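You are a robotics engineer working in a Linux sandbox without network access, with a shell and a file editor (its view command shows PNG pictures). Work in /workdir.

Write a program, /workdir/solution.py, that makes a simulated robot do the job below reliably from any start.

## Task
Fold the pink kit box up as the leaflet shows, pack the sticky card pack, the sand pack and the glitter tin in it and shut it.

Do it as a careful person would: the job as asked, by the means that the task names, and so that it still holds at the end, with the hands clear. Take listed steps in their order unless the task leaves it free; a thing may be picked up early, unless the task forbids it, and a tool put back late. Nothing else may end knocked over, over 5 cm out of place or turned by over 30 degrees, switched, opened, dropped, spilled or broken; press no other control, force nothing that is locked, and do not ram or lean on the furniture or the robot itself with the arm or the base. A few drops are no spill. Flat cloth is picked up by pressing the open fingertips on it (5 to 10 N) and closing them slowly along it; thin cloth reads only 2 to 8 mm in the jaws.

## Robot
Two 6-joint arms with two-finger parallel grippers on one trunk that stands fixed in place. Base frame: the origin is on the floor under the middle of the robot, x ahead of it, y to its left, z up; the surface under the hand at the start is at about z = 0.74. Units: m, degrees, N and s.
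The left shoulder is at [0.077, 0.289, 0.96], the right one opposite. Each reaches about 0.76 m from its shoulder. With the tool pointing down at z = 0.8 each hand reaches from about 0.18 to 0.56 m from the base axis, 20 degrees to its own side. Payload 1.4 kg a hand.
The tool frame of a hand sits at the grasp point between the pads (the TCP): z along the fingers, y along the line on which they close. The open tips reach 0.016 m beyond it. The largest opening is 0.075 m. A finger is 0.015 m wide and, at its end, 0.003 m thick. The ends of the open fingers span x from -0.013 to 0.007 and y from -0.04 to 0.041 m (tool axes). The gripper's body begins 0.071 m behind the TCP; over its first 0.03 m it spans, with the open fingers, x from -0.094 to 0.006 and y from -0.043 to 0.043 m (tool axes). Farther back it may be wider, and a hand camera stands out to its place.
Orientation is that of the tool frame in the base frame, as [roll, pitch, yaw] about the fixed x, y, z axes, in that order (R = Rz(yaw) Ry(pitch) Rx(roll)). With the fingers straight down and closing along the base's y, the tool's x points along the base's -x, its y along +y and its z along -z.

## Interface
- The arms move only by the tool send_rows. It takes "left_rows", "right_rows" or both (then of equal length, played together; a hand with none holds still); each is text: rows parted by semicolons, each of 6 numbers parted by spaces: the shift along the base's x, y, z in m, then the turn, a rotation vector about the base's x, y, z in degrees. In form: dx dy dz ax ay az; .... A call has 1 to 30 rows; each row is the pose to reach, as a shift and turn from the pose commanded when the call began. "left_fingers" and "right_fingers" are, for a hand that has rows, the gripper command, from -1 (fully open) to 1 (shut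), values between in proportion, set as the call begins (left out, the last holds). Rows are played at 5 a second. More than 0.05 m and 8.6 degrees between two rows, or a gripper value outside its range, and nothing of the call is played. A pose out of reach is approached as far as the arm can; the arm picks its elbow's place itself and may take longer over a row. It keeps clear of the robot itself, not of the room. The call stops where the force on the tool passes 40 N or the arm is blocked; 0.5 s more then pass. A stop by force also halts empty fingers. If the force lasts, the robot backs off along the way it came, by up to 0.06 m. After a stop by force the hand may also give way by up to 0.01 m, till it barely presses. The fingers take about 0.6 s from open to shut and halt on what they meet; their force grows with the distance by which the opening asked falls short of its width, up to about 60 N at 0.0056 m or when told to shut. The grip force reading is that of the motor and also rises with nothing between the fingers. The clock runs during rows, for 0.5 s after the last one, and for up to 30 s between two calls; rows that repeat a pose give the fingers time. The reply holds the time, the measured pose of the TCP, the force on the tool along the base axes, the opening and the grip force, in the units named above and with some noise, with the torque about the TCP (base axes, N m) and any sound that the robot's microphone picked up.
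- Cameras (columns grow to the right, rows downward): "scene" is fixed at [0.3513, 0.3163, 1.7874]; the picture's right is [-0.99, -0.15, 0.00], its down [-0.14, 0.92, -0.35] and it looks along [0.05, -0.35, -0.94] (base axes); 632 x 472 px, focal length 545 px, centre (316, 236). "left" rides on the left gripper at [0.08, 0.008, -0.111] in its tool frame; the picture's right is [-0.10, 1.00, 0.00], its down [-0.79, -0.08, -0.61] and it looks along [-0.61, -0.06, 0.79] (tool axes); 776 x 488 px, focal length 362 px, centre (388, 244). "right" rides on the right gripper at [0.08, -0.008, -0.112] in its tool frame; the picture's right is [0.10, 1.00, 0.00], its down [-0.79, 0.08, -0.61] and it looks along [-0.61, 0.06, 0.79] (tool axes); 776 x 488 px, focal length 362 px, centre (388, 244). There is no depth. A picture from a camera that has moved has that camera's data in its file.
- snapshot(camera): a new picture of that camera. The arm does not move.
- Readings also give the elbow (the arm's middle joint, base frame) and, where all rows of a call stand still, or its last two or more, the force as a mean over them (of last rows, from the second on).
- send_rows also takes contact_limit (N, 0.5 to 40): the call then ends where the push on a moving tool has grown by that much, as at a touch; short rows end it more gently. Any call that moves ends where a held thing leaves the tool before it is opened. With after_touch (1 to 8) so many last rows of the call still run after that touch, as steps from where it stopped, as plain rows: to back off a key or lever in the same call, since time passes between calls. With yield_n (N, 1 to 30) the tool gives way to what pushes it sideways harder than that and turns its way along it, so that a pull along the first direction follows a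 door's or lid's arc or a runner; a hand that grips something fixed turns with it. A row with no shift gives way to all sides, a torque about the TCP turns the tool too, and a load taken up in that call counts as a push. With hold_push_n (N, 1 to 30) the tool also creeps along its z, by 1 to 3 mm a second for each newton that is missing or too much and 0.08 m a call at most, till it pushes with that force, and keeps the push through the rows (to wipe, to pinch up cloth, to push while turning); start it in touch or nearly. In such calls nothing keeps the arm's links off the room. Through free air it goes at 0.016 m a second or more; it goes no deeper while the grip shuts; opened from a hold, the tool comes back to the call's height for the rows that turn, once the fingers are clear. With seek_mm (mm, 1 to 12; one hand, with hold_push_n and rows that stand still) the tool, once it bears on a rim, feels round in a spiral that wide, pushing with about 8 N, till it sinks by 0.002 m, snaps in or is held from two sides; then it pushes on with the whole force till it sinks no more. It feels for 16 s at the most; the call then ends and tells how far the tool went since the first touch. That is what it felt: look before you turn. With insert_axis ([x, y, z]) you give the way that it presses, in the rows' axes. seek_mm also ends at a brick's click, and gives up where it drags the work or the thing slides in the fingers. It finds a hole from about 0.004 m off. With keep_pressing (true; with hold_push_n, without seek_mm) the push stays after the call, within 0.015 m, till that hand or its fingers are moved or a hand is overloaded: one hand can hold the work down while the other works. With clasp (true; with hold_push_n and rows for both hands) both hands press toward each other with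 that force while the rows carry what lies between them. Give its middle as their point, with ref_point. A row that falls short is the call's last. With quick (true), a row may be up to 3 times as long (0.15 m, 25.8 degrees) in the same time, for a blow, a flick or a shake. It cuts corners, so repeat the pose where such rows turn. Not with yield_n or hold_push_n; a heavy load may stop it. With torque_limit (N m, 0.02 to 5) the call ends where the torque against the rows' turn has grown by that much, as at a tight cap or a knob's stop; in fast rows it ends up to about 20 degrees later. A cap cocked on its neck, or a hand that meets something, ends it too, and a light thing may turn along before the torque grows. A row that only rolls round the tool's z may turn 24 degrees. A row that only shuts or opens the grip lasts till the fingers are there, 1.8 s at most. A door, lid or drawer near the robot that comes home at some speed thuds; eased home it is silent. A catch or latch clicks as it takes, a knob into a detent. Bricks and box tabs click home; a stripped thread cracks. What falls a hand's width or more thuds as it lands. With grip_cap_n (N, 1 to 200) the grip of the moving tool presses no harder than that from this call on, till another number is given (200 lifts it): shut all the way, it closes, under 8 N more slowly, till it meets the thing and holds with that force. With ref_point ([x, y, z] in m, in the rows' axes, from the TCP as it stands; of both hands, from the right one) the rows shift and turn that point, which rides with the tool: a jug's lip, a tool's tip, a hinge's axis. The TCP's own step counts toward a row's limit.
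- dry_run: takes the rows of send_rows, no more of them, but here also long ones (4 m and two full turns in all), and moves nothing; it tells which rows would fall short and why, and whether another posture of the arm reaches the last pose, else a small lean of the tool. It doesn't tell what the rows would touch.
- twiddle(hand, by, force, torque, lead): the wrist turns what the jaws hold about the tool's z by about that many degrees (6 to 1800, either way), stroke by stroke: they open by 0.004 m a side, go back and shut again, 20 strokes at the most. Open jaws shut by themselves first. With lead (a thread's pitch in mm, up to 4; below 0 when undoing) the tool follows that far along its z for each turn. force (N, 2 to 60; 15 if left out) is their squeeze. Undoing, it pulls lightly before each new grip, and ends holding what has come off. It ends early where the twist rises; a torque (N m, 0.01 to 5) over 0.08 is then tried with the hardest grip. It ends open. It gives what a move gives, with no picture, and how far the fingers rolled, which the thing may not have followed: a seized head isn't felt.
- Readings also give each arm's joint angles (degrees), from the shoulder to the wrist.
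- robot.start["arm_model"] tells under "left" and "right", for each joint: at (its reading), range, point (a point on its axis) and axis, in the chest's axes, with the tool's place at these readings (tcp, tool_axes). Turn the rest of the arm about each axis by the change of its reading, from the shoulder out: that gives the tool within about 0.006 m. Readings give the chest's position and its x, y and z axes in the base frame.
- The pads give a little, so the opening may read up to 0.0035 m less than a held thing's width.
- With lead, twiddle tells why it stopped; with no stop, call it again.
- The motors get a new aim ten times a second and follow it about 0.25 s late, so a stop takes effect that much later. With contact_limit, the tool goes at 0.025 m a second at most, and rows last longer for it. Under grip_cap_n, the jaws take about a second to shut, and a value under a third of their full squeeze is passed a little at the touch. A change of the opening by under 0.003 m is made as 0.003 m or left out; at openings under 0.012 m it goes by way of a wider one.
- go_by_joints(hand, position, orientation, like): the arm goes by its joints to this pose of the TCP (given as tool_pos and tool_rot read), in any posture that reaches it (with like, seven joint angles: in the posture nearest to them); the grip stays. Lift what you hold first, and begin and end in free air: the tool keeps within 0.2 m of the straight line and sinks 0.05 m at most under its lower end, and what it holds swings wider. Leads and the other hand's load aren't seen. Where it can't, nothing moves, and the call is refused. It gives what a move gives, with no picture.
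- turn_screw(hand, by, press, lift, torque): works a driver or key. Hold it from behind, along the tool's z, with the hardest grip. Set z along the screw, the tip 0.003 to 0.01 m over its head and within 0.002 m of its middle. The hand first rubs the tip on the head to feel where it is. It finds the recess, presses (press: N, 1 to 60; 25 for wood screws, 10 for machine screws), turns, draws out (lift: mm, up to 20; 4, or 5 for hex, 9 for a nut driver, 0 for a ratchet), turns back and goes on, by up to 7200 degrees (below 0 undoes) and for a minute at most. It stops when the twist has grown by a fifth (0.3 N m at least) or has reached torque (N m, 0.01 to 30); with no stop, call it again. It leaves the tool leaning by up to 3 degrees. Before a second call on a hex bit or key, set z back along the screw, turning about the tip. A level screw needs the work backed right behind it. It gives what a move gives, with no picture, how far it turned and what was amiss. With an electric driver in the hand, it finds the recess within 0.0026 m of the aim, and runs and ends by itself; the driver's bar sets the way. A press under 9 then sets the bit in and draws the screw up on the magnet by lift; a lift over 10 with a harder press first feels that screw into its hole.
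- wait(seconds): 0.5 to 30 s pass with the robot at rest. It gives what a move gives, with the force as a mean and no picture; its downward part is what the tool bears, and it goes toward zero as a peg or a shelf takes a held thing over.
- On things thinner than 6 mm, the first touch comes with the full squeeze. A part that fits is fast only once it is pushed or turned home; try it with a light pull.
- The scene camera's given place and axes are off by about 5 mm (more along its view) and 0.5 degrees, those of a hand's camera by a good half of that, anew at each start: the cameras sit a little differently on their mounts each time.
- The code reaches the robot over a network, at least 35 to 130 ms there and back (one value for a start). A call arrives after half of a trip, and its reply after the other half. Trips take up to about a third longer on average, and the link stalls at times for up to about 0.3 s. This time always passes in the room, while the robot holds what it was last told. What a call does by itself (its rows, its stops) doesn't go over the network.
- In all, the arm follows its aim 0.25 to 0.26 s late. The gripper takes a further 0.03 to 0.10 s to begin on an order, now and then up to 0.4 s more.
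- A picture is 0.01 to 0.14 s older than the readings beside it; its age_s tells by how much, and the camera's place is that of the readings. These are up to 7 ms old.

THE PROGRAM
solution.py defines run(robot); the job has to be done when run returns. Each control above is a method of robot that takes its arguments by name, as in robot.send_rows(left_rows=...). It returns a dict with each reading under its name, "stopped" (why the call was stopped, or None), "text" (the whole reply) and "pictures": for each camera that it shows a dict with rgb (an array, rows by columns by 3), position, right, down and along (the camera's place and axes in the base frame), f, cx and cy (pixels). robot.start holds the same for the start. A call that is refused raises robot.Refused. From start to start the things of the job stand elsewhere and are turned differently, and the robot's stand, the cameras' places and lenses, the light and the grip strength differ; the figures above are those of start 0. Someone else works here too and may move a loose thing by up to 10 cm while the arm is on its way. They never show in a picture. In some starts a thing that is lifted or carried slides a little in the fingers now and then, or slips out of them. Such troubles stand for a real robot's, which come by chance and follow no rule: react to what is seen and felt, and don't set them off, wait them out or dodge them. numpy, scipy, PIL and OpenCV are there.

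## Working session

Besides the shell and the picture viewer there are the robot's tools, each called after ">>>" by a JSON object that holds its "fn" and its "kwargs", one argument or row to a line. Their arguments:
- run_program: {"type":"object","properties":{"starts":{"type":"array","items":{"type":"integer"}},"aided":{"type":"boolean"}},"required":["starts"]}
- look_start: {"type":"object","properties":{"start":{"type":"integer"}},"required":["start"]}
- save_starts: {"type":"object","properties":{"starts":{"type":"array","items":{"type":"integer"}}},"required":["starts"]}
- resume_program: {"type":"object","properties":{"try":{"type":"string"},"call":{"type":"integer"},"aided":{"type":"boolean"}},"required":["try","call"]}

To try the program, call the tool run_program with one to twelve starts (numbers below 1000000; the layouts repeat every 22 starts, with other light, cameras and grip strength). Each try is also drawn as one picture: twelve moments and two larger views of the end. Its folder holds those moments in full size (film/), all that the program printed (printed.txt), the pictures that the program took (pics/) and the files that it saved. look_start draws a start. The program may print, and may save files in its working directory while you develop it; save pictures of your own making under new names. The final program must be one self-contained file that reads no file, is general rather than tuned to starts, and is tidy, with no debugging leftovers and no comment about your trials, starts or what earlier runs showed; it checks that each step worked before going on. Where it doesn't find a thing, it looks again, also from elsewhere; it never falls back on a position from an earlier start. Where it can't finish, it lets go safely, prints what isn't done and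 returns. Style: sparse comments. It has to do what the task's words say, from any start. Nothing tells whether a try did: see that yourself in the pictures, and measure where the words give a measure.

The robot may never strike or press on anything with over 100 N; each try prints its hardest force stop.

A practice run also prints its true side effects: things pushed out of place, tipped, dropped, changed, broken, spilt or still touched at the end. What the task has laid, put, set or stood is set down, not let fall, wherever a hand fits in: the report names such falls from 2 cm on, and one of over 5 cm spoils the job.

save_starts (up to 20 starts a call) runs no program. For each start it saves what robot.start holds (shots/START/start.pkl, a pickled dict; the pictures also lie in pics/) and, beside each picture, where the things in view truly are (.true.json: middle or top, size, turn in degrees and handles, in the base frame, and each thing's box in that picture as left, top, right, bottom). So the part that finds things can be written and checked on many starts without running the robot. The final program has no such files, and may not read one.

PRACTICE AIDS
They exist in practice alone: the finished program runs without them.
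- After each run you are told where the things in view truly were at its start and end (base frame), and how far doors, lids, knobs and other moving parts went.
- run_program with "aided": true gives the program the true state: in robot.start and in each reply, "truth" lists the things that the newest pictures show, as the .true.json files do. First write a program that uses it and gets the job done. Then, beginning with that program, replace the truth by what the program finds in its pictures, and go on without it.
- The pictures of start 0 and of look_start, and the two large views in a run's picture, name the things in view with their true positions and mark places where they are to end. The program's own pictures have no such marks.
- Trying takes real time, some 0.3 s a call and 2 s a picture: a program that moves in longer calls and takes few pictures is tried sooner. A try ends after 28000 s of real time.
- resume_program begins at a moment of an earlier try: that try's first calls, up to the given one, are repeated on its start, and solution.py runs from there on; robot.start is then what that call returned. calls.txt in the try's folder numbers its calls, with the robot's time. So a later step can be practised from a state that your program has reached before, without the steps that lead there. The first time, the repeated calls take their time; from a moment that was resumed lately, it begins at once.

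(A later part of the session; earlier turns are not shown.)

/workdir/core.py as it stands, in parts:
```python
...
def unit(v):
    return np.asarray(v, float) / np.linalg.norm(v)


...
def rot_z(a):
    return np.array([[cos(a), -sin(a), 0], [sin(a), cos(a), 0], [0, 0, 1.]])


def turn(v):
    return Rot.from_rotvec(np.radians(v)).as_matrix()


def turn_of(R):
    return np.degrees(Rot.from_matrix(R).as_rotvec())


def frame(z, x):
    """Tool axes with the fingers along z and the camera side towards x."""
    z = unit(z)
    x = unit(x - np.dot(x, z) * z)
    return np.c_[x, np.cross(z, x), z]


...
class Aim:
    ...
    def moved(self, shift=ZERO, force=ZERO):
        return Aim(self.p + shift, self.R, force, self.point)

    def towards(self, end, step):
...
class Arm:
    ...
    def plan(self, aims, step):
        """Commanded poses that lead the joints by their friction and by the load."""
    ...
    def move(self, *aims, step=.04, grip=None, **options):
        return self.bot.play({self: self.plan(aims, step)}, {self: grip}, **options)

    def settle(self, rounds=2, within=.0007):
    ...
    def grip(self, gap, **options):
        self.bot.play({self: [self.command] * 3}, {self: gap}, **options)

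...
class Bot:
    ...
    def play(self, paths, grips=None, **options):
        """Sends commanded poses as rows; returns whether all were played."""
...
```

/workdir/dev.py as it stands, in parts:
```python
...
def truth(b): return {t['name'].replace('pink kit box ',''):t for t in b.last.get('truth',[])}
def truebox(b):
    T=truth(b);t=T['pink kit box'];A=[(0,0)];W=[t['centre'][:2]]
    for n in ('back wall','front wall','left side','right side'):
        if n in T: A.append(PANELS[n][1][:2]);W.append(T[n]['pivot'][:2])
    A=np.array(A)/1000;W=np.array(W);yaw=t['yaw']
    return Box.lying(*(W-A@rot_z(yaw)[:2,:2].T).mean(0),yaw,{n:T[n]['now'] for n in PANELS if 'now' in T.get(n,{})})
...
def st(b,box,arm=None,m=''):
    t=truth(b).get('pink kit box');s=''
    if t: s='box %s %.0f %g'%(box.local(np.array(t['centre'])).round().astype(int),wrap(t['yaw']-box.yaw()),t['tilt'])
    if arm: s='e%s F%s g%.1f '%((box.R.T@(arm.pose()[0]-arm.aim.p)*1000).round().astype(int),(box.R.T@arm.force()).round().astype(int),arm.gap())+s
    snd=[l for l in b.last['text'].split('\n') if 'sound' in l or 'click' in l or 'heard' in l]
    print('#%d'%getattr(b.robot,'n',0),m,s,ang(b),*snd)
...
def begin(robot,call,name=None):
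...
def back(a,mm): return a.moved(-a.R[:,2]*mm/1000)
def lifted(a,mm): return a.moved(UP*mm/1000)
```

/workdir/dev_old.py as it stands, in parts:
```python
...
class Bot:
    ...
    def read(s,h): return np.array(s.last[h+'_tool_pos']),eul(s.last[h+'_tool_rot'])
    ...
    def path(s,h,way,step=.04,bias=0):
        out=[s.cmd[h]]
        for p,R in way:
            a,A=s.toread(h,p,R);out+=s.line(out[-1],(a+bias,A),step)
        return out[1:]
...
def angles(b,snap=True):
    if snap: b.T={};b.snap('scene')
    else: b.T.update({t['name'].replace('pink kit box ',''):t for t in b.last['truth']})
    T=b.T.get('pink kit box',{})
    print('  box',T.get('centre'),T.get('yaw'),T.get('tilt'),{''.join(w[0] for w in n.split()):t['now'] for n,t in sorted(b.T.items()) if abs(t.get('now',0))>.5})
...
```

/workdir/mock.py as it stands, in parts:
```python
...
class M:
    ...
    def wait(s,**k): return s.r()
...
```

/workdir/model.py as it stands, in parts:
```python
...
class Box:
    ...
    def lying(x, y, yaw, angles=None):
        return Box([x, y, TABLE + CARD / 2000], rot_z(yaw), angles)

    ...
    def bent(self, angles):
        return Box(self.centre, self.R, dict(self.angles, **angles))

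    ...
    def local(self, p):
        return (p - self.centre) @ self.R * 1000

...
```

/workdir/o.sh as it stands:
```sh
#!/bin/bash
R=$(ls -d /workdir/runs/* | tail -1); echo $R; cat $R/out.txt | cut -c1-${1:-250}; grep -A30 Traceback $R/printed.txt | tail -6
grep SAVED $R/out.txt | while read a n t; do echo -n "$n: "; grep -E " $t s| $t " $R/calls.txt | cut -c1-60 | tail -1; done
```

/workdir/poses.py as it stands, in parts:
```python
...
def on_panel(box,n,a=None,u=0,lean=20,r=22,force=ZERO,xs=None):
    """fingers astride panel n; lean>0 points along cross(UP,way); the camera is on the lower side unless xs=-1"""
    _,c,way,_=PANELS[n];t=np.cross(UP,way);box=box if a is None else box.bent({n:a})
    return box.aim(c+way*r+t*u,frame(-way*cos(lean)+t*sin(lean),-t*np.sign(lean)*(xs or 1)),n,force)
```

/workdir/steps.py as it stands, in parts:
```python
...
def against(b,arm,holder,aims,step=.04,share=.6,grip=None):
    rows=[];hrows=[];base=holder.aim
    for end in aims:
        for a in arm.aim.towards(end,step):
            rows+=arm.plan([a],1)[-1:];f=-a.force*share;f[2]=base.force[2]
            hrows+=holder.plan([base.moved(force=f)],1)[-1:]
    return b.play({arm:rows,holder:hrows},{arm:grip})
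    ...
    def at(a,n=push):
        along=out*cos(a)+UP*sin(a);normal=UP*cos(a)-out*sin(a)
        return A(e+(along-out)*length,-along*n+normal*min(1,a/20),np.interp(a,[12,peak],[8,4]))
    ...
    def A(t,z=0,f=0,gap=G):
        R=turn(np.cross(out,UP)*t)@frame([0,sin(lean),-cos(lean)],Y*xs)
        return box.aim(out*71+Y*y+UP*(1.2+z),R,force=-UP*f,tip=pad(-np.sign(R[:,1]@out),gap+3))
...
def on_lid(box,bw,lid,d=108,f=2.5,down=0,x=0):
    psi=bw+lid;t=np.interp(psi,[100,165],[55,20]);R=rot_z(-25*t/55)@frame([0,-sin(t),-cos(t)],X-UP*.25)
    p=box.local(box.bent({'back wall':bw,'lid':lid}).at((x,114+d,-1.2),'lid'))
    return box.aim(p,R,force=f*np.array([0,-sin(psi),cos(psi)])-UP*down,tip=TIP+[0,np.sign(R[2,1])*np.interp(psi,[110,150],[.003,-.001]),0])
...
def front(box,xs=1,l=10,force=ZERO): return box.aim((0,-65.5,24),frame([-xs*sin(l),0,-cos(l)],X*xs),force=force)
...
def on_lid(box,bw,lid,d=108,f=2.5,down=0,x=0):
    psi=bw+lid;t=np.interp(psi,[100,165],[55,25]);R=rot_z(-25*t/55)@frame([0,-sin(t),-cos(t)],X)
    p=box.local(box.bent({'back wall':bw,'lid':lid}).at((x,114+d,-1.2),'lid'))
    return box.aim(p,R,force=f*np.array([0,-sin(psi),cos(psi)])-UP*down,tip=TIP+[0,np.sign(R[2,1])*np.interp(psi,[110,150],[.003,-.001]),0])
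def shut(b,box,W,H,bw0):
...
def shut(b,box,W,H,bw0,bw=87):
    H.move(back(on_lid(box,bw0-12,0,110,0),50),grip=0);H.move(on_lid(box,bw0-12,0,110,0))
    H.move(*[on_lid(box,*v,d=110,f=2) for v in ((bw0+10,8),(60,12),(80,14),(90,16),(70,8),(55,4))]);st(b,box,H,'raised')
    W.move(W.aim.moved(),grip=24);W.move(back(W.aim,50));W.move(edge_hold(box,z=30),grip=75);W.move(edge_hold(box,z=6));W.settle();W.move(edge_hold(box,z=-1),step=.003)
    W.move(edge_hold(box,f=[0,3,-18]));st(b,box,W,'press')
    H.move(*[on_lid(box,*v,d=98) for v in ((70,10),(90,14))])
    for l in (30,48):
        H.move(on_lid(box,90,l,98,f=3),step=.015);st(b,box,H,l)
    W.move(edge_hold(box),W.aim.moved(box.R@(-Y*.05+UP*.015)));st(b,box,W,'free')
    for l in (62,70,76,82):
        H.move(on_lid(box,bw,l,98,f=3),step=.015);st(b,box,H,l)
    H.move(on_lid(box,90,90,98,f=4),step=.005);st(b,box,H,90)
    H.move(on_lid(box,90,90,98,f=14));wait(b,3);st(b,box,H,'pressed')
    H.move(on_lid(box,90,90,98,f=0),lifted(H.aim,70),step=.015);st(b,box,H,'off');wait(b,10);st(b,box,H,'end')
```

>>> {"fn": "resume_program", "kwargs": {
  "try": "052_start1",
  "call": 252,
  "aided": true
}}

```text
start 1: the program ran to its end; ended at 471 s after 51 calls; force stops 0; side effects: kit box lid is still touched; picture: runs/053_start1/film.png
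truly, at the start (base frame, m): pink kit box middle [0.416, -0.038, 0.741], turned -92.0 degrees; sticky card pack middle [0.37, -0.352, 0.748], turned 7.0 degrees; pink kit box inside top [0.417, -0.038, 0.743], turned -92.0 degrees; sand pack middle [0.609, 0.262, 0.749], turned 132.0 degrees; glitter tin middle [0.383, 0.231, 0.749], turned -76.0 degrees; pink kit box right front ear middle [0.319, -0.134, 0.741], turned to -0.0 degrees (shut 90.0, open 0.0); pink kit box right side middle [0.413, -0.137, 0.741], turned to -0.0 degrees (shut 90.0, open 0.0); pink kit box front wall middle [0.324, -0.035, 0.741], turned to -0.0 degrees (shut 90.0, open 0.0); pink kit box right back ear middle [0.504, -0.139, 0.741], turned to 0.0 degrees (shut 90.0, open 0.0); pink kit box wall top middle [0.298, -0.035, 0.741], turned to -0.0 degrees (shut 90.0, open 0.0); pink kit box left front ear middle [0.324, 0.064, 0.741], turned to -0.0 degrees (shut 90.0, open 0.0); pink kit box inner wall middle [0.273, -0.034, 0.741], turned to 0.0 degrees (shut 90.0, open 0.0); pink kit box left side middle [0.419, 0.061, 0.741], turned to -0.0 degrees (shut 90.0, open 0.0); pink kit box back wall middle [0.507, -0.04, 0.741], turned to -0.0 degrees (shut 90.0, open 0.0); pink kit box right lid wing middle [0.594, -0.132, 0.741], turned to 0.0 degrees (shut 90.0, open 0.0); pink kit box left back ear middle [0.51, 0.058, 0.741], turned to 0.0 degrees (shut 90.0, open 0.0)
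truly, at the end (base frame, m): pink kit box middle [0.423, 0.011, 0.742], turned 178.0 degrees; sticky card pack middle [0.37, -0.352, 0.748], turned 7.0 degrees; sand pack middle [0.609, 0.262, 0.749], turned 132.0 degrees; glitter tin middle [0.383, 0.231, 0.749], turned -76.0 degrees; pink kit box lid flap middle [0.424, 0.04, 0.879], turned to 33.0 degrees (shut 90.0, open 0.0); pink kit box wall top middle [0.425, 0.077, 0.787], turned to 77.4 degrees (shut 90.0, open 0.0); pink kit box lid middle [0.422, -0.023, 0.83], turned to 59.7 degrees (shut 90.0, open 0.0); pink kit box front wall middle [0.425, 0.081, 0.764], turned to 89.5 degrees (shut 90.0, open 0.0); pink kit box inner wall middle [0.425, 0.074, 0.766], turned to 101.5 degrees (shut 90.0, open 0.0); pink kit box right front ear middle [0.377, 0.079, 0.765], turned to 89.6 degrees (shut 90.0, open 0.0); pink kit box right lid wing middle [0.349, -0.007, 0.82], turned to 84.5 degrees (shut 90.0, open 0.0); pink kit box left lid wing middle [0.495, -0.012, 0.82], turned to 85.5 degrees (shut 90.0, open 0.0); pink kit box back wall middle [0.42, -0.063, 0.763], turned to 75.6 degrees (shut 90.0, open 0.0); pink kit box right side middle [0.346, 0.014, 0.764], turned to 88.8 degrees (shut 90.0, open 0.0); pink kit box right back ear middle [0.369, -0.053, 0.764], turned to 88.4 degrees (shut 90.0, open 0.0); pink kit box left back ear middle [0.472, -0.057, 0.764], turned to 88.8 degrees (shut 90.0, open 0.0)
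truly, parts that move: pink kit box right front ear turns from 90 (shut) to 0 (open) degrees: -0 at the start, -0 to 90.1 on the way, 89.6 at the end; pink kit box right side turns from 90 (shut) to 0 (open) degrees: -0 at the start, -0 to 88.8 on the way, 88.8 at the end; pink kit box front wall turns from 90 (shut) to 0 (open) degrees: -0 at the start, -0 to 90.6 on the way, 89.5 at the end; pink kit box right back ear turns from 90 (shut) to 0 (open) degrees: 0 at the start, 0 to 94.4 on the way, 88.4 at the end; pink kit box wall top turns from 90 (shut) to 0 (open) degrees: -0 at the start, -0 to 78.5 on the way, 77.4 at the end; pink kit box left front ear turns from 90 (shut) to 0 (open) degrees: -0 at the start, -0 to 90.1 on the way, 89.6 at the end; pink kit box inner wall turns from 90 (shut) to 0 (open) degrees: 0 at the start, 0 to 102.6 on the way, 101.5 at the end; pink kit box left side turns from 90 (shut) to 0 (open) degrees: -0 at the start, -0 to 88.9 on the way, 88.9 at the end
```

```bash
cd /workdir; ./o.sh 200
```

```text
/workdir/runs/053_start1
#259 flap e[0 0 0] F[-1 -1 -1] g2.1 box [-2 -1  0] 0 0 fw=90 iw=102 lfe=90 llw=86 ls=89 l=2 rfe=90 rlw=84 rs=89 wt=78
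#261 peak e[ -2 -10 -10] F[1 2 5] g2.1 box [-4  1  2] 0 1 fw=90 iw=102 lfe=90 llw=86 ls=89 lf=136 rfe=90 rlw=84 rs=89 wt=78
#264 off e[-6 -2 -3] F[ 4 -2  8] g22.1 box [-2  6  2] 0 1 fw=90 iw=102 lfe=90 llw=86 ls=89 lf=76 rfe=90 rlw=84 rs=89 wt=78
#269 before e[ 0  0 -1] F[ 0 -1  0] g29.9 box [-1  6  2] 0 1 fw=90 iw=102 lfe=90 llw=86 ls=89 l=2 lf=77 rfe=90 rlw=84 rs=89 wt=78
#270 5 e[ 3 -3  3] F[-1 -4 -3] g29.9 box [-1  3  0] 0 0 fw=90 iw=103 lfe=90 llw=86 ls=89 l=4 lf=76 rfe=90 rlw=84 rs=89 wt=78
#271 15 e[ 4 -8 14] F[ -2  -8 -10] g30.1 box [-1 -3  0] 0 0 fw=90 iw=102 lfe=90 llw=86 ls=89 l=15 lf=76 rfe=90 rlw=84 rs=89 wt=78
#272 25 e[  4 -11  13] F[-1 -3 -6] g30.1 box [-1 -3  0] 0 0 fw=90 iw=102 lfe=90 llw=86 ls=89 l=54 lf=76 rfe=90 rlw=84 rs=89 wt=78
#273 36 e[  5 -12  22] F[ -2  -5 -13] g30.4 box [-1 -3  0] 0 0 fw=90 iw=102 lfe=90 llw=86 ls=89 l=60 lf=76 rfe=90 rlw=84 rs=89 wt=78
#276 flat e[0 1 0] F[0 0 1] g11.5 box [-1 -3  0] 0 0 fw=90 iw=102 lfe=90 llw=86 ls=89 l=25 lf=76 rfe=90 rlw=84 rs=89 wt=78
#279 off e[2 2 1] F[-1 -3 -2] g40.5 box [-1 -3  0] 0 0 fw=90 iw=102 lbe=92 lfe=90 ls=89 l=25 lf=76 rbe=94 rfe=90 rs=89 wt=78
#282 raised e[-1 -1  0] F[2 0 1] g0.0 box [-1 -2  0] 0 0 fw=90 iw=102 lfe=90 llw=86 ls=89 l=31 lf=76 rfe=90 rlw=84 rs=89 wt=78
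#290 press e[ 2  2 -1] F[  0   1 -13] g74.7 box [-1 -4  0] 0 0 fw=91 iw=102 lfe=90 llw=85 ls=89 l=31 lf=76 rfe=90 rlw=84 rs=89 wt=77
#292 30 e[ 0 -2  1] F[ 0 -1 -1] g0.0 box [-1 -4  0] 0 0 fw=91 iw=102 lfe=90 llw=85 ls=89 l=50 lf=76 rfe=90 rlw=84 rs=89 wt=77
#293 48 e[ 0 -3  3] F[ 0  0 -2] g0.0 box [-1 -4  0] 0 0 fw=91 iw=102 lfe=90 llw=85 ls=89 l=57 lf=79 rfe=90 rlw=84 rs=89 wt=77
#294 free e[2 0 0] F[-1  0 -2] g74.7 box [-1 -3  0] 0 0 bw=80 fw=90 iw=102 lfe=90 llw=85 l=58 lf=76 rbe=94 rfe=90 rlw=85 wt=77
#295 62 e[ 0 -4  2] F[1 4 2] g0.0 box [-1 -3  0] 0 0 bw=86 fw=90 iw=102 lfe=90 llw=86 l=60 lf=76 rfe=90 rlw=86 rs=89 wt=77
#296 70 e[ 0 -4  1] F[ 0  1 -2] g0.0 box [-1 -3  0] 0 0 bw=91 fw=90 iw=102 lfe=90 llw=86 l=63 lf=76 rfe=90 rlw=86 rs=89 wt=77
#297 76 e[ 0 -2 -1] F[1 2 2] g0.0 box [-1 -3  0] 0 0 fw=90 iw=102 lfe=90 llw=87 ls=89 l=69 lf=76 rfe=90 rlw=87 rs=89 wt=77
#298 82 e[ 1  0 -1] F[ 0  0 -1] g0.0 box [-1 -3  0] 0 0 fw=90 iw=102 lfe=90 llw=87 ls=89 l=76 lf=74 rfe=90 rlw=87 rs=89 wt=77
#299 90 e[1 2 1] F[ 0 -2 -5] g0.0 box [-1 -3  0] 0 0 fw=90 iw=102 lfe=90 llw=87 ls=89 l=86 lf=27 rfe=90 rlw=87 rs=89 wt=77
#301 pressed e[ 1  1 -1] F[  0   0 -12] g0.0 box [-1 -3  0] 0 0 fw=90 iw=102 lfe=90 llw=87 ls=89 l=87 lf=11 rfe=90 rlw=87 rs=89 wt=77
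#302 off e[-2  1 -2] F[1 0 3] g0.0 box [ -3 -31   0] -2 0 bw=76 fw=90 iw=102 lfe=90 llw=86 l=60 lf=33 rfe=90 rlw=85 rs=89 wt=77
#303 end e[ 0  2 -1] F[ 0 -1  0] g0.0 box [ -3 -31   1] -2 0 bw=76 fw=90 iw=102 lfe=90 llw=86 l=60 lf=33 rfe=90 rlw=84 rs=89 wt=77
```

```bash
cd /workdir; cat >> steps.py <<'E'
def tuckfold(b,box,H,peak=150,lean=15,low=4):
    bw=box.angles['back wall']
    def P(w,a,M=0):
        p=on_panel(box.bent({'back wall':w}),'lid flap',a,0,lean,19);p.torque=box.R@X*M;return p
    H.go(back(P(bw,0),50));H.move(back(P(bw,0),35),grip=26);H.move(P(bw,0),step=.02);H.settle();H.grip(0);st(b,box,H,'flap')
    H.move(*[P(np.interp(a,[0,90],[bw,low]),a,.3) for a in np.linspace(0,peak,11)[1:]]);wait(b,2);st(b,box,H,'peak')
    H.move(*[P(w,a) for w,a in np.linspace((low,peak),(22,.65*(peak-12)),5)]);H.grip(22);H.move(back(H.aim,55));st(b,box,H,'off')
def over(box,bw,a,f=0,off=0,r=26):
    t=np.interp(a+bw,[100,170],[45,12]);R=frame([0,-sin(t),-cos(t)],X);g=a+bw
    p=box.local(box.bent({'back wall':bw,'lid':0,'lid flap':a}).at((0,242+r,-1.2-off),'lid flap'))
    return box.aim(p,R,force=f*np.array([0,-sin(g),cos(g)-.3]),tip=TIP+[0,np.sign(R[2,1])*.002,.001])
def flatten(b,box,W,H,peak=170):
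    bw=box.angles['back wall'];H.move(lifted(over(box,bw,86,off=20),50),grip=0);H.move(over(box,bw,86,off=20),over(box,bw,86,off=6));H.settle();st(b,box,H,'before')
    for seg in ([(bw,88,1),(bw/2,92,4),(0,98,8)],[(0,115,10),(0,130,10)],[(0,150,10),(0,peak,10)]):
        against(b,H,W,[over(box,*v) for v in seg],step=.008);st(b,box,H,seg[-1])
    wait(b,2);st(b,box,H,'flat')
    against(b,H,W,[over(box,*v) for v in ((0,150,6),(0,125,4),(8,105,1),(bw,95,0,15))],step=.012);H.move(back(H.aim,40));st(b,box,H,'off')
E
cat > solution.py <<'E'
import sys
sys.path.insert(0,'/workdir')
from steps import *
def run(robot):
    b,L,R=begin(robot,254);box=Box.lying(.42,-.02,180,{'back wall':34,'lid':2})
    tuckfold(b,box,R);box=box.bent({'back wall':23,'lid':0})
    flatten(b,box,L,R)
    shut(b,box,L,R,23)
E
python3 mock.py; sed -n '252,256p' runs/053_start1/calls.txt | cut -c1-80
```

```text
252 384.7 s send_rows
253 385.5 s go_by_joints
254 386.5 s send_rows
255 390.8 s send_rows
256 392.1 s send_rowsmock ok
```

>>> {"fn": "resume_program", "kwargs": {
  "try": "053_start1",
  "call": 254,
  "aided": true
}}

```text
start 1: the program ran to its end; ended at 472 s after 45 calls; force stops 0; side effects: none; picture: runs/054_start1/film.png
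truly, at the start (base frame, m): pink kit box middle [0.416, -0.038, 0.741], turned -92.0 degrees; sticky card pack middle [0.37, -0.352, 0.748], turned 7.0 degrees; pink kit box inside top [0.417, -0.038, 0.743], turned -92.0 degrees; sand pack middle [0.609, 0.262, 0.749], turned 132.0 degrees; glitter tin middle [0.383, 0.231, 0.749], turned -76.0 degrees; pink kit box right front ear middle [0.319, -0.134, 0.741], turned to -0.0 degrees (shut 90.0, open 0.0); pink kit box right side middle [0.413, -0.137, 0.741], turned to -0.0 degrees (shut 90.0, open 0.0); pink kit box front wall middle [0.324, -0.035, 0.741], turned to -0.0 degrees (shut 90.0, open 0.0); pink kit box right back ear middle [0.504, -0.139, 0.741], turned to 0.0 degrees (shut 90.0, open 0.0); pink kit box wall top middle [0.298, -0.035, 0.741], turned to -0.0 degrees (shut 90.0, open 0.0); pink kit box left front ear middle [0.324, 0.064, 0.741], turned to -0.0 degrees (shut 90.0, open 0.0); pink kit box inner wall middle [0.273, -0.034, 0.741], turned to 0.0 degrees (shut 90.0, open 0.0); pink kit box left side middle [0.419, 0.061, 0.741], turned to -0.0 degrees (shut 90.0, open 0.0); pink kit box back wall middle [0.507, -0.04, 0.741], turned to -0.0 degrees (shut 90.0, open 0.0); pink kit box right lid wing middle [0.594, -0.132, 0.741], turned to 0.0 degrees (shut 90.0, open 0.0); pink kit box left back ear middle [0.51, 0.058, 0.741], turned to 0.0 degrees (shut 90.0, open 0.0)
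truly, at the end (base frame, m): pink kit box middle [0.422, -0.029, 0.741], turned 180.0 degrees; sticky card pack middle [0.37, -0.352, 0.748], turned 7.0 degrees; pink kit box inside top [0.422, -0.031, 0.743], turned 180.0 degrees; sand pack middle [0.609, 0.262, 0.749], turned 132.0 degrees; glitter tin middle [0.383, 0.231, 0.749], turned -76.0 degrees; pink kit box wall top middle [0.422, 0.037, 0.787], turned to 77.5 degrees (shut 90.0, open 0.0); pink kit box front wall middle [0.422, 0.04, 0.764], turned to 89.5 degrees (shut 90.0, open 0.0); pink kit box inner wall middle [0.422, 0.033, 0.766], turned to 101.3 degrees (shut 90.0, open 0.0); pink kit box right front ear middle [0.374, 0.037, 0.765], turned to 89.6 degrees (shut 90.0, open 0.0); pink kit box left side middle [0.499, -0.029, 0.764], turned to 88.7 degrees (shut 90.0, open 0.0); pink kit box right side middle [0.345, -0.029, 0.764], turned to 88.7 degrees (shut 90.0, open 0.0); pink kit box right back ear middle [0.37, -0.093, 0.764], turned to 94.4 degrees (shut 90.0, open 0.0); pink kit box left back ear middle [0.473, -0.094, 0.764], turned to 91.5 degrees (shut 90.0, open 0.0); pink kit box back wall middle [0.421, -0.121, 0.743], turned to 3.0 degrees (shut 90.0, open 0.0); pink kit box lid middle [0.421, -0.207, 0.748], turned to 0.8 degrees (shut 90.0, open 0.0); pink kit box left lid wing middle [0.494, -0.209, 0.765], turned to 85.4 degrees (shut 90.0, open 0.0)
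truly, parts that move: pink kit box right front ear turns from 90 (shut) to 0 (open) degrees: -0 at the start, -0 to 89.6 on the way, 89.6 at the end; pink kit box right side turns from 90 (shut) to 0 (open) degrees: -0 at the start, -0 to 88.7 on the way, 88.7 at the end; pink kit box front wall turns from 90 (shut) to 0 (open) degrees: -0 at the start, -0 to 90 on the way, 89.5 at the end; pink kit box right back ear turns from 90 (shut) to 0 (open) degrees: 0 at the start, 0 to 94.4 on the way, 94.4 at the end; pink kit box wall top turns from 90 (shut) to 0 (open) degrees: -0 at the start, -0 to 78.4 on the way, 77.5 at the end; pink kit box left front ear turns from 90 (shut) to 0 (open) degrees: -0 at the start, -0 to 89.6 on the way, 89.6 at the end; pink kit box inner wall turns from 90 (shut) to 0 (open) degrees: 0 at the start, 0 to 102.4 on the way, 101.3 at the end; pink kit box left side turns from 90 (shut) to 0 (open) degrees: -0 at the start, -0 to 88.7 on the way, 88.7 at the end
```

```bash
cd /workdir; ./o.sh 200
```

```text
/workdir/runs/054_start1
#260 flap e[ 0 -1 -1] F[0 0 0] g2.1 box [-2 -1  0] 0 0 fw=90 iw=102 lfe=90 llw=86 ls=89 rbe=94 rfe=90 rs=89 wt=78
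#262 peak e[ 0 -4 -4] F[0 2 3] g2.1 box [-1  8  2] 0 1 fw=90 iw=102 lfe=90 llw=86 ls=89 lf=152 rfe=90 rs=89 wt=78
#265 off e[-3 -3 -2] F[2 0 6] g22.1 box [-2 12  3] 0 2 fw=90 iw=102 lfe=90 llw=86 ls=89 lf=86 rbe=94 rfe=90 rs=89 wt=78
#269 before e[ 0 -1  0] F[ 0  0 -1] g0.0 box [-2 11  3] 0 2 fw=90 iw=102 lfe=90 llw=86 ls=89 lf=86 rbe=94 rfe=90 rs=89 wt=78
#270 (0, 98, 8) e[ 3 -7  3] F[ 0 -3 -2] g0.0 box [-2 11  3] 0 2 fw=90 iw=102 lfe=90 llw=86 ls=89 lf=112 rbe=94 rfe=90 rs=89 wt=78
#271 (0, 130, 10) e[ 4 -8 -1] F[-1 -2 -3] g0.0 box [-1 11  2] -1 2 fw=90 iw=102 lfe=90 llw=86 ls=89 lf=141 rbe=94 rfe=90 rs=89 wt=78
#272 (0, 170, 10) e[ 3 -4 -2] F[-1  0 -6] g0.0 box [-1 11  2] -1 2 bw=-5 fw=90 iw=102 lfe=90 llw=86 ls=89 l=3 lf=172 rfe=90 rs=89 wt=78
#273 flat e[ 3 -4 -2] F[-1  1 -5] g0.0 box [-1 11  2] -1 2 bw=-5 fw=90 iw=102 lfe=90 llw=86 ls=89 l=3 lf=172 rfe=90 rs=89 wt=78
#275 off e[-6  2 -1] F[ 2 -1 -1] g0.0 box [-1 10  2] -1 1 fw=90 iw=102 lbe=92 lfe=90 llw=86 ls=89 lf=99 rbe=94 rfe=90 rs=89 wt=78
#278 raised e[-1 -2  3] F[1 1 1] g0.0 box [-2  9  2] 0 1 fw=90 iw=102 lfe=90 llw=85 ls=89 lf=99 rbe=94 rfe=90 rs=89 wt=78
#286 press e[  6  -6 -13] F[ 0 -1  0] g75.0 box [-2  9  0] 0 0 bw=3 fw=90 iw=101 lfe=90 llw=85 ls=89 lf=99 rfe=90 rs=89 wt=78
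#288 30 e[-1 -4  3] F[ 1  1 -1] g0.0 box [-2  9  0] 0 0 bw=3 fw=90 iw=101 lbe=92 lfe=90 ls=89 rbe=94 rfe=90 rs=89 wt=78
#289 48 e[-1 -2 -1] F[ 1 -1 -1] g0.0 box [-2  9  0] 0 0 bw=3 fw=90 iw=101 lbe=92 lfe=90 ls=89 rbe=94 rfe=90 rs=89 wt=78
#290 free e[-2  0 -1] F[ 1  0 -1] g75.0 box [-2  9  0] 0 0 bw=3 fw=90 iw=101 lbe=92 lfe=90 ls=89 rbe=94 rfe=90 rs=89 wt=78
#291 62 e[-1 -2 -1] F[1 1 0] g0.0 box [-2  9  0] 0 0 bw=3 fw=90 iw=101 lbe=92 lfe=90 ls=89 rbe=94 rfe=90 rs=89 wt=78
#292 70 e[-1 -1 -1] F[ 1  0 -1] g0.0 box [-2  9  0] 0 0 bw=3 fw=90 iw=101 lbe=92 lfe=90 ls=89 rbe=94 rfe=90 rs=89 wt=78
#293 76 e[ 0  1 -1] F[ 0 -1 -3] g0.0 box [-2  9  0] 0 0 bw=3 fw=90 iw=101 lbe=92 lfe=90 ls=89 rbe=94 rfe=90 rs=89 wt=78
#294 82 e[ 3  3 -3] F[-1 -1 -1] g0.0 box [-2  9  0] 0 0 bw=3 fw=90 iw=101 lbe=92 lfe=90 ls=89 rbe=94 rfe=90 rs=89 wt=78
#295 90 e[ 4  6 -5] F[0 0 1] g0.0 box [-2  9  0] 0 0 bw=3 fw=90 iw=101 lbe=92 lfe=90 ls=89 rbe=94 rfe=90 rs=89 wt=78
#297 pressed e[  5  18 -19] F[1 1 2] g0.0 box [-2  9  0] 0 0 bw=3 fw=90 iw=101 lbe=92 lfe=90 ls=89 rbe=94 rfe=90 rs=89 wt=78
#298 off e[-4  3 -2] F[ 2 -1  2] g0.0 box [-2  9  0] 0 0 bw=3 fw=90 iw=101 lbe=92 lfe=90 ls=89 rbe=94 rfe=90 rs=89 wt=78
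#299 end e[-2  4 -1] F[ 1 -2  0] g0.0 box [-2  9  0] 0 0 bw=3 fw=90 iw=101 lbe=92 lfe=90 ls=89 rbe=94 rfe=90 rs=89 wt=78
```

```bash
cd /workdir; python3 - <<'E'
s=open('steps.py').read()
a="    H.move(back(on_lid(box,bw0-12,0,110,0),50),grip=0);H.move(on_lid(box,bw0-12,0,110,0))\n    H.move(*[on_lid(box,*v,d=110,f=2) for v in ((bw0+10,8),(60,12),(80,14),(90,16),(70,8),(55,4))]);st(b,box,H,'raised')\n    W.move(W.aim.moved(),grip=24);W.move(back(W.aim,50));W.move(edge_hold"
assert a in s
n="""    held=front(box,l=25);a=on_lid(box,0,0);S=lambda y,z:box.aim((0,y,z),box.R.T@a.R)
    H.move(S(275,70),grip=0);W.move(lifted(held,30),step=.02)
    H.move(S(270,8));H.settle();H.move(S(228,8));W.move(held,held.moved(force=-UP*6),step=.01)
    H.move(*[on_lid(box,*v,d=112,f=2) for v in ((12,8),(30,12),(60,14),(80,14),(91,16))]);wait(b,2);H.move(*[on_lid(box,*v,d=112,f=0) for v in ((70,8),(52,4))]);st(b,box,H,'raised')
    W.move(W.aim.moved(),grip=24);W.move(back(W.aim,50));W.move(edge_hold"""
open('steps.py','w').write(s.replace(a,n))
E
cat > solution.py <<'E'
import sys
sys.path.insert(0,'/workdir')
from steps import *
def run(robot):
    b,L,R=begin(robot,275);box=Box.lying(.421,-.028,180,{'back wall':3,'lid':0})
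    shut(b,box,L,R,3)
E
python3 mock.py
```

```text
mock ok
```

>>> {"fn": "resume_program", "kwargs": {
  "try": "054_start1",
  "call": 275,
  "aided": true
}}

```text
start 1: the program ran to its end; ended at 481 s after 31 calls; force stops 0; side effects: kit box lid is still touched; picture: runs/055_start1/film.png
truly, at the start (base frame, m): pink kit box middle [0.416, -0.038, 0.741], turned -92.0 degrees; sticky card pack middle [0.37, -0.352, 0.748], turned 7.0 degrees; pink kit box inside top [0.417, -0.038, 0.743], turned -92.0 degrees; sand pack middle [0.609, 0.262, 0.749], turned 132.0 degrees; glitter tin middle [0.383, 0.231, 0.749], turned -76.0 degrees; pink kit box right front ear middle [0.319, -0.134, 0.741], turned to -0.0 degrees (shut 90.0, open 0.0); pink kit box right side middle [0.413, -0.137, 0.741], turned to -0.0 degrees (shut 90.0, open 0.0); pink kit box front wall middle [0.324, -0.035, 0.741], turned to -0.0 degrees (shut 90.0, open 0.0); pink kit box right back ear middle [0.504, -0.139, 0.741], turned to 0.0 degrees (shut 90.0, open 0.0); pink kit box wall top middle [0.298, -0.035, 0.741], turned to -0.0 degrees (shut 90.0, open 0.0); pink kit box left front ear middle [0.324, 0.064, 0.741], turned to -0.0 degrees (shut 90.0, open 0.0); pink kit box inner wall middle [0.273, -0.034, 0.741], turned to 0.0 degrees (shut 90.0, open 0.0); pink kit box left side middle [0.419, 0.061, 0.741], turned to -0.0 degrees (shut 90.0, open 0.0); pink kit box back wall middle [0.507, -0.04, 0.741], turned to -0.0 degrees (shut 90.0, open 0.0); pink kit box right lid wing middle [0.594, -0.132, 0.741], turned to 0.0 degrees (shut 90.0, open 0.0); pink kit box left back ear middle [0.51, 0.058, 0.741], turned to 0.0 degrees (shut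 90.0, open 0.0)
truly, at the end (base frame, m): pink kit box middle [0.426, -0.006, 0.741], turned 180.0 degrees; sticky card pack middle [0.37, -0.352, 0.748], turned 7.0 degrees; pink kit box inside top [0.426, -0.008, 0.743], turned 180.0 degrees; sand pack middle [0.609, 0.262, 0.749], turned 132.0 degrees; glitter tin middle [0.383, 0.231, 0.749], turned -76.0 degrees; pink kit box lid flap middle [0.426, 0.02, 0.856], turned to 98.8 degrees (shut 90.0, open 0.0); pink kit box wall top middle [0.426, 0.06, 0.787], turned to 77.3 degrees (shut 90.0, open 0.0); pink kit box lid middle [0.426, -0.037, 0.828], turned to 60.7 degrees (shut 90.0, open 0.0); pink kit box front wall middle [0.426, 0.063, 0.764], turned to 89.5 degrees (shut 90.0, open 0.0); pink kit box inner wall middle [0.426, 0.056, 0.766], turned to 101.6 degrees (shut 90.0, open 0.0); pink kit box right front ear middle [0.378, 0.06, 0.764], turned to 89.6 degrees (shut 90.0, open 0.0); pink kit box right lid wing middle [0.353, -0.023, 0.818], turned to 86.6 degrees (shut 90.0, open 0.0); pink kit box left lid wing middle [0.499, -0.024, 0.818], turned to 86.4 degrees (shut 90.0, open 0.0); pink kit box back wall middle [0.425, -0.08, 0.764], turned to 77.4 degrees (shut 90.0, open 0.0); pink kit box right side middle [0.349, -0.005, 0.764], turned to 89.7 degrees (shut 90.0, open 0.0); pink kit box right back ear middle [0.374, -0.072, 0.764], turned to 89.1 degrees (shut 90.0, open 0.0)
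truly, parts that move: pink kit box right front ear turns from 90 (shut) to 0 (open) degrees: -0 at the start, -0 to 90.1 on the way, 89.6 at the end; pink kit box right side turns from 90 (shut) to 0 (open) degrees: -0 at the start, -0 to 89.7 on the way, 89.7 at the end; pink kit box front wall turns from 90 (shut) to 0 (open) degrees: -0 at the start, -0 to 90.6 on the way, 89.5 at the end; pink kit box right back ear turns from 90 (shut) to 0 (open) degrees: 0 at the start, 0 to 94.4 on the way, 89.1 at the end; pink kit box wall top turns from 90 (shut) to 0 (open) degrees: -0 at the start, -0 to 78.4 on the way, 77.3 at the end; pink kit box left front ear turns from 90 (shut) to 0 (open) degrees: -0 at the start, -0 to 90.1 on the way, 89.6 at the end; pink kit box inner wall turns from 90 (shut) to 0 (open) degrees: 0 at the start, 0 to 102.4 on the way, 101.6 at the end; pink kit box left side turns from 90 (shut) to 0 (open) degrees: -0 at the start, -0 to 89.6 on the way, 89.6 at the end
```

```bash
cd /workdir; ./o.sh 200
```

```text
/workdir/runs/055_start1
#285 raised e[-4  2 -2] F[ 2 -1  0] g0.0 box [-1 -1  1] 1 0 fw=90 iw=102 lfe=90 llw=85 ls=89 l=4 lf=99 rbe=94 rfe=90 rs=89 wt=78
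#293 press e[ 1  0 -3] F[  0   0 -10] g74.7 box [-1 -1  0] 1 0 fw=91 iw=102 lfe=90 llw=85 ls=89 l=4 lf=99 rbe=94 rfe=90 rs=89 wt=77
#295 30 e[-2 -3  4] F[1 1 0] g0.0 box [-1 -1  0] 1 0 bw=91 fw=91 iw=102 lfe=90 llw=85 ls=89 l=26 lf=99 rfe=90 rs=89 wt=77
#296 48 e[ 0 -3  2] F[1 2 0] g0.0 box [-1 -1  0] 1 0 bw=91 fw=91 iw=102 lfe=90 llw=85 ls=89 l=44 lf=99 rfe=90 rs=89 wt=77
#297 free e[-2  1  0] F[ 0 -1 -2] g75.0 box [-1 -1  0] 1 0 bw=91 fw=90 iw=102 lfe=90 llw=85 l=44 lf=99 rbe=94 rfe=90 rs=89 wt=77
#298 62 e[-1 -3  2] F[ 0  0 -2] g0.0 box [-2 -3  0] 1 0 bw=91 fw=90 iw=102 lfe=90 llw=86 ls=89 l=54 lf=99 rfe=90 rs=89 wt=77
#299 70 e[ 0 -1  1] F[ 0  0 -2] g0.0 box [-3 -3  0] 1 0 bw=91 fw=90 iw=102 lfe=90 llw=86 ls=89 l=62 lf=99 rfe=90 rs=89 wt=77
#300 76 e[ 0 -1  1] F[ 0  0 -3] g0.0 box [-3 -3  0] 1 0 bw=91 fw=90 iw=102 lfe=90 llw=87 ls=89 l=69 lf=99 rfe=90 rs=89 wt=77
#301 82 e[1 1 0] F[ 0  0 -1] g0.0 box [-3 -3  0] 1 0 bw=91 fw=90 iw=102 lfe=90 llw=87 ls=89 l=75 lf=99 rfe=90 rs=89 wt=77
#302 90 e[ 2  4 -2] F[ 0 -2 -5] g0.0 box [-3 -3  0] 1 0 bw=91 fw=90 iw=102 lfe=90 llw=87 ls=89 l=89 lf=99 rfe=90 rs=89 wt=77
#304 pressed e[ 2  7 -8] F[ 1  1 -6] g0.0 box [-1 -1  0] 0 0 bw=91 fw=90 iw=102 lfe=90 llw=88 ls=90 l=93 lf=99 rfe=90 rs=90 wt=77
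#305 off e[-4  2 -3] F[2 0 4] g0.0 box [ -5 -22   0] 0 0 bw=78 fw=90 iw=102 lfe=90 llw=86 ls=90 l=61 lf=99 rfe=90 rs=90 wt=77
#306 end e[-3  3 -1] F[ 1 -1  1] g0.0 box [ -5 -22   0] 0 0 bw=77 fw=90 iw=102 lfe=90 llw=86 l=61 lf=99 rbe=89 rfe=90 rs=90 wt=77
```

```bash
cd /workdir; cat >> steps.py <<'E'
def rim(box,z=0,f=ZERO,y=-63.5,t=45,g=10):
    return box.aim((0,y,47+z),frame([0,sin(t),-cos(t)],X),force=f,tip=np.array([.001,-g/2000,.016]))
def span(box,bw,lid,f=5,fwd=0,down=0,d=None,G=66):
    """front finger on the lid, rear finger behind the back wall"""
    psi=bw+lid;e=180-psi;t=min(e+7,56);R=rot_z(-20*np.interp(psi,[100,140],[1,0]))@frame([0,-sin(t),-cos(t)],X)
    d=np.interp(e,[0,25,50],[64.5,61,62]) if d is None else d
    p=box.local(box.bent({'back wall':bw,'lid':lid}).at((0,114+d,-1.2),'lid'))
    a=box.aim(p,R,force=f*np.array([0,-sin(psi),cos(psi)])-UP*down-Y*fwd,tip=np.array([.001,G/2000+.0015,.016]))
    a.torque=box.R@np.cross(R@np.array([0,-G/1000,0]),-Y*fwd);return a
def tuck(box,bw,lid,a,r=24,f=0,off=0,t=55):
    bx=box.bent({'back wall':bw,'lid':lid,'lid flap':a});p=box.local(bx.at((0,242+r,-1.2-off),'lid flap'))
    return box.aim(p,frame([0,sin(t),-cos(t)],X),force=f*unit([0,1,-.12]),tip=np.array([.001,0,.016]))
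def both(b,A,B,pairs,step=.006):
    ra=[];rb=[]
    for a,c in pairs:
        n=max(len(A.aim.towards(a,step)),len(B.aim.towards(c,step)))
        for arm,end,rows in ((A,a,ra),(B,c,rb)):
            s=arm.aim;p=s.tcp()+s.R@end.point;v=turn_of(end.R@s.R.T)
            for t in np.arange(1,n+1)/n: rows+=arm.plan([Aim(p+(end.p-p)*t,turn(v*t)@s.R,s.force+(end.force-s.force)*t,end.point,s.torque+(end.torque-s.torque)*t)],1)[-1:]
    return b.play({A:ra,B:rb})
def again_up(b,box,W,H):
    bw0=box.angles['back wall'];P=lambda *v,f=2:on_lid(box,*v,d=112,f=f)
    H.move(lifted(H.aim,40));H.move(lifted(back(P(bw0-14,0,f=0),60),90),grip=0);H.move(back(P(bw0-14,0,f=0),60),P(bw0-14,0,f=0))
    H.move(*[P(*v) for v in ((bw0+10,8),(60,12),(80,14),(91,22))]);wait(b,3);st(b,box,H,'up');H.move(P(70,8),P(40,2,f=0));H.move(back(H.aim,40));st(b,box,H,'raised')
def shut(b,box,W,H,a0=67):
    bw0=box.angles['back wall']
    W.go(rim(box,40),grip=10);W.move(rim(box,6));W.settle();W.move(rim(box,-1),step=.003);W.move(rim(box,f=[0,5,-20]));st(b,box,W,'press')
    H.move(back(span(box,bw0-8,0,0),50),grip=66);H.move(span(box,bw0-8,0,0))
    for seg in ([(60,8),(75,12),(90,16)],[(90,32),(90,50)]): H.move(*[span(box,*v,f=4,down=1) for v in seg],step=.012);st(b,box,H,seg[-1])
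    W.move(rim(box),rim(box,10,y=-90),step=.015);H.move(span(box,88,65),step=.008);H.settle();st(b,box,H,'low')
    W.move(tuck(box,88,65,a0,off=22),grip=0);W.move(tuck(box,88,65,a0,off=4));W.settle();st(b,box,W,'at')
    for l,a,f in ((66,a0+5,8),(67,90,12),(68,108,12),(74,108,12),(80,106,12),(83,104,12)):
        both(b,W,H,[(tuck(box,88,l,a,f=f),span(box,88,l,fwd=f*.8))]);st(b,box,W,(l,a));st(b,box,H,'   H')
    both(b,W,H,[(tuck(box,88,83,90,off=8),span(box,88,83,f=8))]);W.move(back(W.aim,40));st(b,box,W,'out')
    H.move(span(box,88,92,f=14),step=.004);wait(b,1);st(b,box,H,'down')
    H.move(span(box,88,92,f=0));H.move(H.aim.moved(box.R@Y*.008),grip=75);H.move(lifted(H.aim,60),step=.015);st(b,box,H,'off');wait(b,10);st(b,box,H,'end')
E
cat > solution.py <<'E'
import sys
sys.path.insert(0,'/workdir')
from steps import *
def run(robot):
    b,L,R=begin(robot,254);box=Box.lying(.42,-.02,180,{'back wall':34,'lid':2})
    tuckfold(b,box,R,122,low=20);box=box.bent({'back wall':30,'lid':1})
    again_up(b,box,L,R);L.move(L.aim.moved(),grip=24);L.move(back(L.aim,60));wait(b,.5)
    if 'pink kit box' in truth(b) and b.last['time']>0: box=truebox(b);print(box.centre*1000,box.yaw())
    shut(b,box.bent({'back wall':47,'lid':5}),L,R)
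E
python3 mock.py
```

```text
mock ok
```

>>> {"fn": "resume_program", "kwargs": {
  "try": "053_start1",
  "call": 254,
  "aided": true
}}

```text
start 1: the program ran to its end; ended at 475 s after 53 calls; force stops 0; side effects: none; picture: runs/056_start1/film.png
truly, at the start (base frame, m): pink kit box middle [0.416, -0.038, 0.741], turned -92.0 degrees; sticky card pack middle [0.37, -0.352, 0.748], turned 7.0 degrees; pink kit box inside top [0.417, -0.038, 0.743], turned -92.0 degrees; sand pack middle [0.609, 0.262, 0.749], turned 132.0 degrees; glitter tin middle [0.383, 0.231, 0.749], turned -76.0 degrees; pink kit box right front ear middle [0.319, -0.134, 0.741], turned to -0.0 degrees (shut 90.0, open 0.0); pink kit box right side middle [0.413, -0.137, 0.741], turned to -0.0 degrees (shut 90.0, open 0.0); pink kit box front wall middle [0.324, -0.035, 0.741], turned to -0.0 degrees (shut 90.0, open 0.0); pink kit box right back ear middle [0.504, -0.139, 0.741], turned to 0.0 degrees (shut 90.0, open 0.0); pink kit box wall top middle [0.298, -0.035, 0.741], turned to -0.0 degrees (shut 90.0, open 0.0); pink kit box left front ear middle [0.324, 0.064, 0.741], turned to -0.0 degrees (shut 90.0, open 0.0); pink kit box inner wall middle [0.273, -0.034, 0.741], turned to 0.0 degrees (shut 90.0, open 0.0); pink kit box left side middle [0.419, 0.061, 0.741], turned to -0.0 degrees (shut 90.0, open 0.0); pink kit box back wall middle [0.507, -0.04, 0.741], turned to -0.0 degrees (shut 90.0, open 0.0); pink kit box right lid wing middle [0.594, -0.132, 0.741], turned to 0.0 degrees (shut 90.0, open 0.0); pink kit box left back ear middle [0.51, 0.058, 0.741], turned to 0.0 degrees (shut 90.0, open 0.0)
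truly, at the end (base frame, m): pink kit box middle [0.421, 0.115, 0.741], turned -176.0 degrees; sticky card pack middle [0.37, -0.352, 0.748], turned 7.0 degrees; pink kit box inside top [0.422, 0.113, 0.743], turned -176.0 degrees; sand pack middle [0.609, 0.262, 0.749], turned 132.0 degrees; glitter tin middle [0.383, 0.231, 0.749], turned -76.0 degrees; pink kit box lid flap middle [0.43, -0.02, 0.906], turned to 68.5 degrees (shut 90.0, open 0.0); pink kit box lid middle [0.429, -0.009, 0.834], turned to 19.9 degrees (shut 90.0, open 0.0); pink kit box left back ear middle [0.477, 0.053, 0.764], turned to 91.6 degrees (shut 90.0, open 0.0); pink kit box back wall middle [0.427, 0.03, 0.758], turned to 48.0 degrees (shut 90.0, open 0.0); pink kit box right back ear middle [0.374, 0.048, 0.764], turned to 94.1 degrees (shut 90.0, open 0.0); pink kit box left side middle [0.498, 0.119, 0.764], turned to 88.7 degrees (shut 90.0, open 0.0); pink kit box wall top middle [0.417, 0.18, 0.787], turned to 77.8 degrees (shut 90.0, open 0.0); pink kit box right side middle [0.345, 0.11, 0.764], turned to 88.7 degrees (shut 90.0, open 0.0); pink kit box inner wall middle [0.418, 0.177, 0.766], turned to 101.0 degrees (shut 90.0, open 0.0); pink kit box front wall middle [0.417, 0.184, 0.764], turned to 89.5 degrees (shut 90.0, open 0.0); pink kit box left lid wing middle [0.501, 0.01, 0.843], turned to 85.4 degrees (shut 90.0, open 0.0)
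truly, parts that move: pink kit box right front ear turns from 90 (shut) to 0 (open) degrees: -0 at the start, -0 to 90.3 on the way, 89.6 at the end; pink kit box right side turns from 90 (shut) to 0 (open) degrees: -0 at the start, -0 to 88.7 on the way, 88.7 at the end; pink kit box front wall turns from 90 (shut) to 0 (open) degrees: -0 at the start, -0 to 90.6 on the way, 89.5 at the end; pink kit box right back ear turns from 90 (shut) to 0 (open) degrees: 0 at the start, 0 to 94.4 on the way, 94.1 at the end; pink kit box wall top turns from 90 (shut) to 0 (open) degrees: -0 at the start, -0 to 78.4 on the way, 77.8 at the end; pink kit box left front ear turns from 90 (shut) to 0 (open) degrees: -0 at the start, -0 to 90.3 on the way, 89.6 at the end; pink kit box inner wall turns from 90 (shut) to 0 (open) degrees: 0 at the start, 0 to 102.2 on the way, 101 at the end; pink kit box left side turns from 90 (shut) to 0 (open) degrees: -0 at the start, -0 to 88.7 on the way, 88.7 at the end
```

```bash
cd /workdir; ./o.sh 200 | sed 's/fw=90 //; s/iw=10. //; s/[lr]fe=90 //g; s/wt=7.//'
```

```text
/workdir/runs/056_start1
#260 flap e[ 0  0 -1] F[-1 -2 -1] g2.1 box [-2  0  1] 0 0 llw=86 ls=89 rbe=94 rs=89 
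#262 peak e[-1 -6 -5] F[0 3 2] g2.1 box [-2  2  1] 0 0 bw=16 llw=86 ls=89 l=2 lf=123 rs=89 
#265 off e[-4 -1  0] F[2 0 5] g22.1 box [-2  7  2] 0 1 llw=86 ls=89 lf=69 rbe=94 rs=89 
#270 up e[ 0 -1  1] F[ 0 -1 -1] g0.0 box [-2  7  2] 0 1 bw=91 llw=86 ls=89 l=22 lf=69 rs=89 
#272 raised e[-7  1  0] F[6 5 4] g0.0 box [-2  7  2] 0 1 lbe=92 ls=89 l=8 lf=69 rbe=94 rs=89 
[421.75 -26.25 741.2 ] 180.0
#281 press e[ 2  2 -2] F[  0   2 -17] g9.9 box [0 0 0] 0 0 fw=91 llw=86 ls=89 l=8 lf=69 rbe=94 rs=89 
#284 (90, 16) e[ 3 -1 -4] F[0 0 1] g65.8 box [0 0 0] 0 0 bw=89 fw=91 lbe=92 llw=86 l=13 lf=69 rbe=94 
#285 (90, 50) e[-4  0 -2] F[ 2 -1 -2] g65.8 box [0 0 0] 0 0 bw=91 fw=91 lbe=92 llw=86 l=43 lf=69 rbe=94 
#289 low e[ 0  3 -3] F[ 0 -2 -3] g65.8 box [  2 -85   1] 0 0 bw=53 llw=85 ls=89 l=20 lf=68 rs=89 
#293 at e[ 0  0 -2] F[0 0 0] g0.0 box [  2 -86   1] 0 0 bw=53 lbe=92 llw=85 ls=89 l=20 lf=68 rbe=94 rs=89 
#294 (66, 72) e[1 6 1] F[0 0 2] g0.0 box [  3 -95   1] 0 0 bw=53 lbe=92 llw=85 ls=89 l=20 lf=68 rbe=94 rs=89 
#294    H e[ 3 -5  1] F[-1 -2  1] g65.8 box [  3 -95   1] 0 0 bw=53 lbe=92 llw=85 ls=89 l=20 lf=68 rbe=94 rs=89 
#295 (67, 90) e[ 3 10  3] F[0 0 2] g0.0 box [   3 -102    0] 0 0 bw=53 lbe=92 llw=85 ls=89 l=20 lf=68 rbe=94 rs=89 
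#295    H e[  2 -13   6] F[-1 -2  0] g65.8 box [   3 -102    0] 0 0 bw=53 lbe=92 llw=85 ls=89 l=20 lf=68 rbe=94 rs=89 
#296 (68, 108) e[ 3 10  5] F[0 0 2] g0.0 box [   4 -105    0] 0 0 bw=53 lbe=92 llw=85 ls=89 l=20 lf=68 rbe=94 rs=89 
#296    H e[  3 -15   8] F[-1 -2  0] g65.8 box [   4 -105    0] 0 0 bw=53 lbe=92 llw=85 ls=89 l=20 lf=68 rbe=94 rs=89 
#297 (74, 108) e[ 2 10  6] F[0 1 1] g0.0 box [   3 -116    0] 1 0 bw=54 lbe=92 llw=85 ls=89 l=20 lf=68 rbe=94 rs=89 
#297    H e[ -1 -19   9] F[ 0 -1 -1] g65.8 box [   3 -116    0] 1 0 bw=54 lbe=92 llw=85 ls=89 l=20 lf=68 rbe=94 rs=89 
#298 (80, 106) e[ 2 10  5] F[ 0 -1  2] g0.0 box [   2 -127    0] 1 0 bw=53 lbe=92 llw=85 ls=89 l=20 lf=68 rbe=94 rs=89 
#298    H e[ -2 -20   7] F[0 0 0] g65.8 box [   2 -127    0] 1 0 bw=53 lbe=92 llw=85 ls=89 l=20 lf=68 rbe=94 rs=89 
#299 (83, 104) e[ 3 10  5] F[0 0 2] g0.0 box [   2 -133    0] 1 0 bw=53 lbe=92 llw=85 ls=89 l=20 lf=68 rbe=94 rs=89 
#299    H e[ -3 -21   6] F[0 0 0] g65.8 box [   2 -133    0] 1 0 bw=53 lbe=92 llw=85 ls=89 l=20 lf=68 rbe=94 rs=89 
#301 out e[-9  1  1] F[ 4 -2 -1] g0.0 box [   2 -133    0] 1 0 bw=48 lbe=92 llw=85 ls=89 l=20 rbe=94 rs=89 
#303 down e[  3  16 -14] F[0 0 0] g65.8 box [   2 -133    0] 1 0 bw=48 lbe=92 ls=89 l=20 rbe=94 rs=89 
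#306 off e[-3  2 -1] F[ 1 -1  0] g74.7 box [   1 -141    0] 4 0 bw=48 lbe=92 llw=85 ls=89 l=20 lf=68 rbe=94 rs=89 
#307 end e[-1  3  1] F[ 0 -1 -2] g74.7 box [   1 -141    0] 4 0 bw=48 lbe=92 llw=85 ls=89 l=20 lf=68 rbe=94 rs=89 
```

```bash
cd /workdir; python3 - <<'E'
s=open('steps.py').read()
s=s.replace("W.move(rim(box),rim(box,10,y=-90),step=.015);H.move(span(box,88,65),step=.008)","W.move(rim(box),rim(box,10),rim(box,14,y=-95),step=.015);st(b,box,W,'free');H.move(span(box,88,65,f=4,down=2),step=.008)")
s=s.replace("def rim(box,z=0,f=ZERO,y=-63.5","def rim(box,z=0,f=ZERO,y=-65").replace("[(90,32),(90,50)]): H.move(*[span(box,*v,f=4,down=1)","[(90,32),(90,54)]): H.move(*[span(box,*v,f=4,down=2)")
open('steps.py','w').write(s)
E
cat > solution.py <<'E'
import sys
sys.path.insert(0,'/workdir')
from steps import *
def run(robot):
    b,L,R=begin(robot,275);box=Box.lying(.42175,-.02625,180)
    shut(b,box.bent({'back wall':47,'lid':7}),L,R)
E
python3 mock.py; sed -n '275,277p' runs/056_start1/calls.txt | cut -c1-60
```

```text
275 425.3 s wait
276 427.9 s send_rows
277 428.9 s send_rowsmock ok
```

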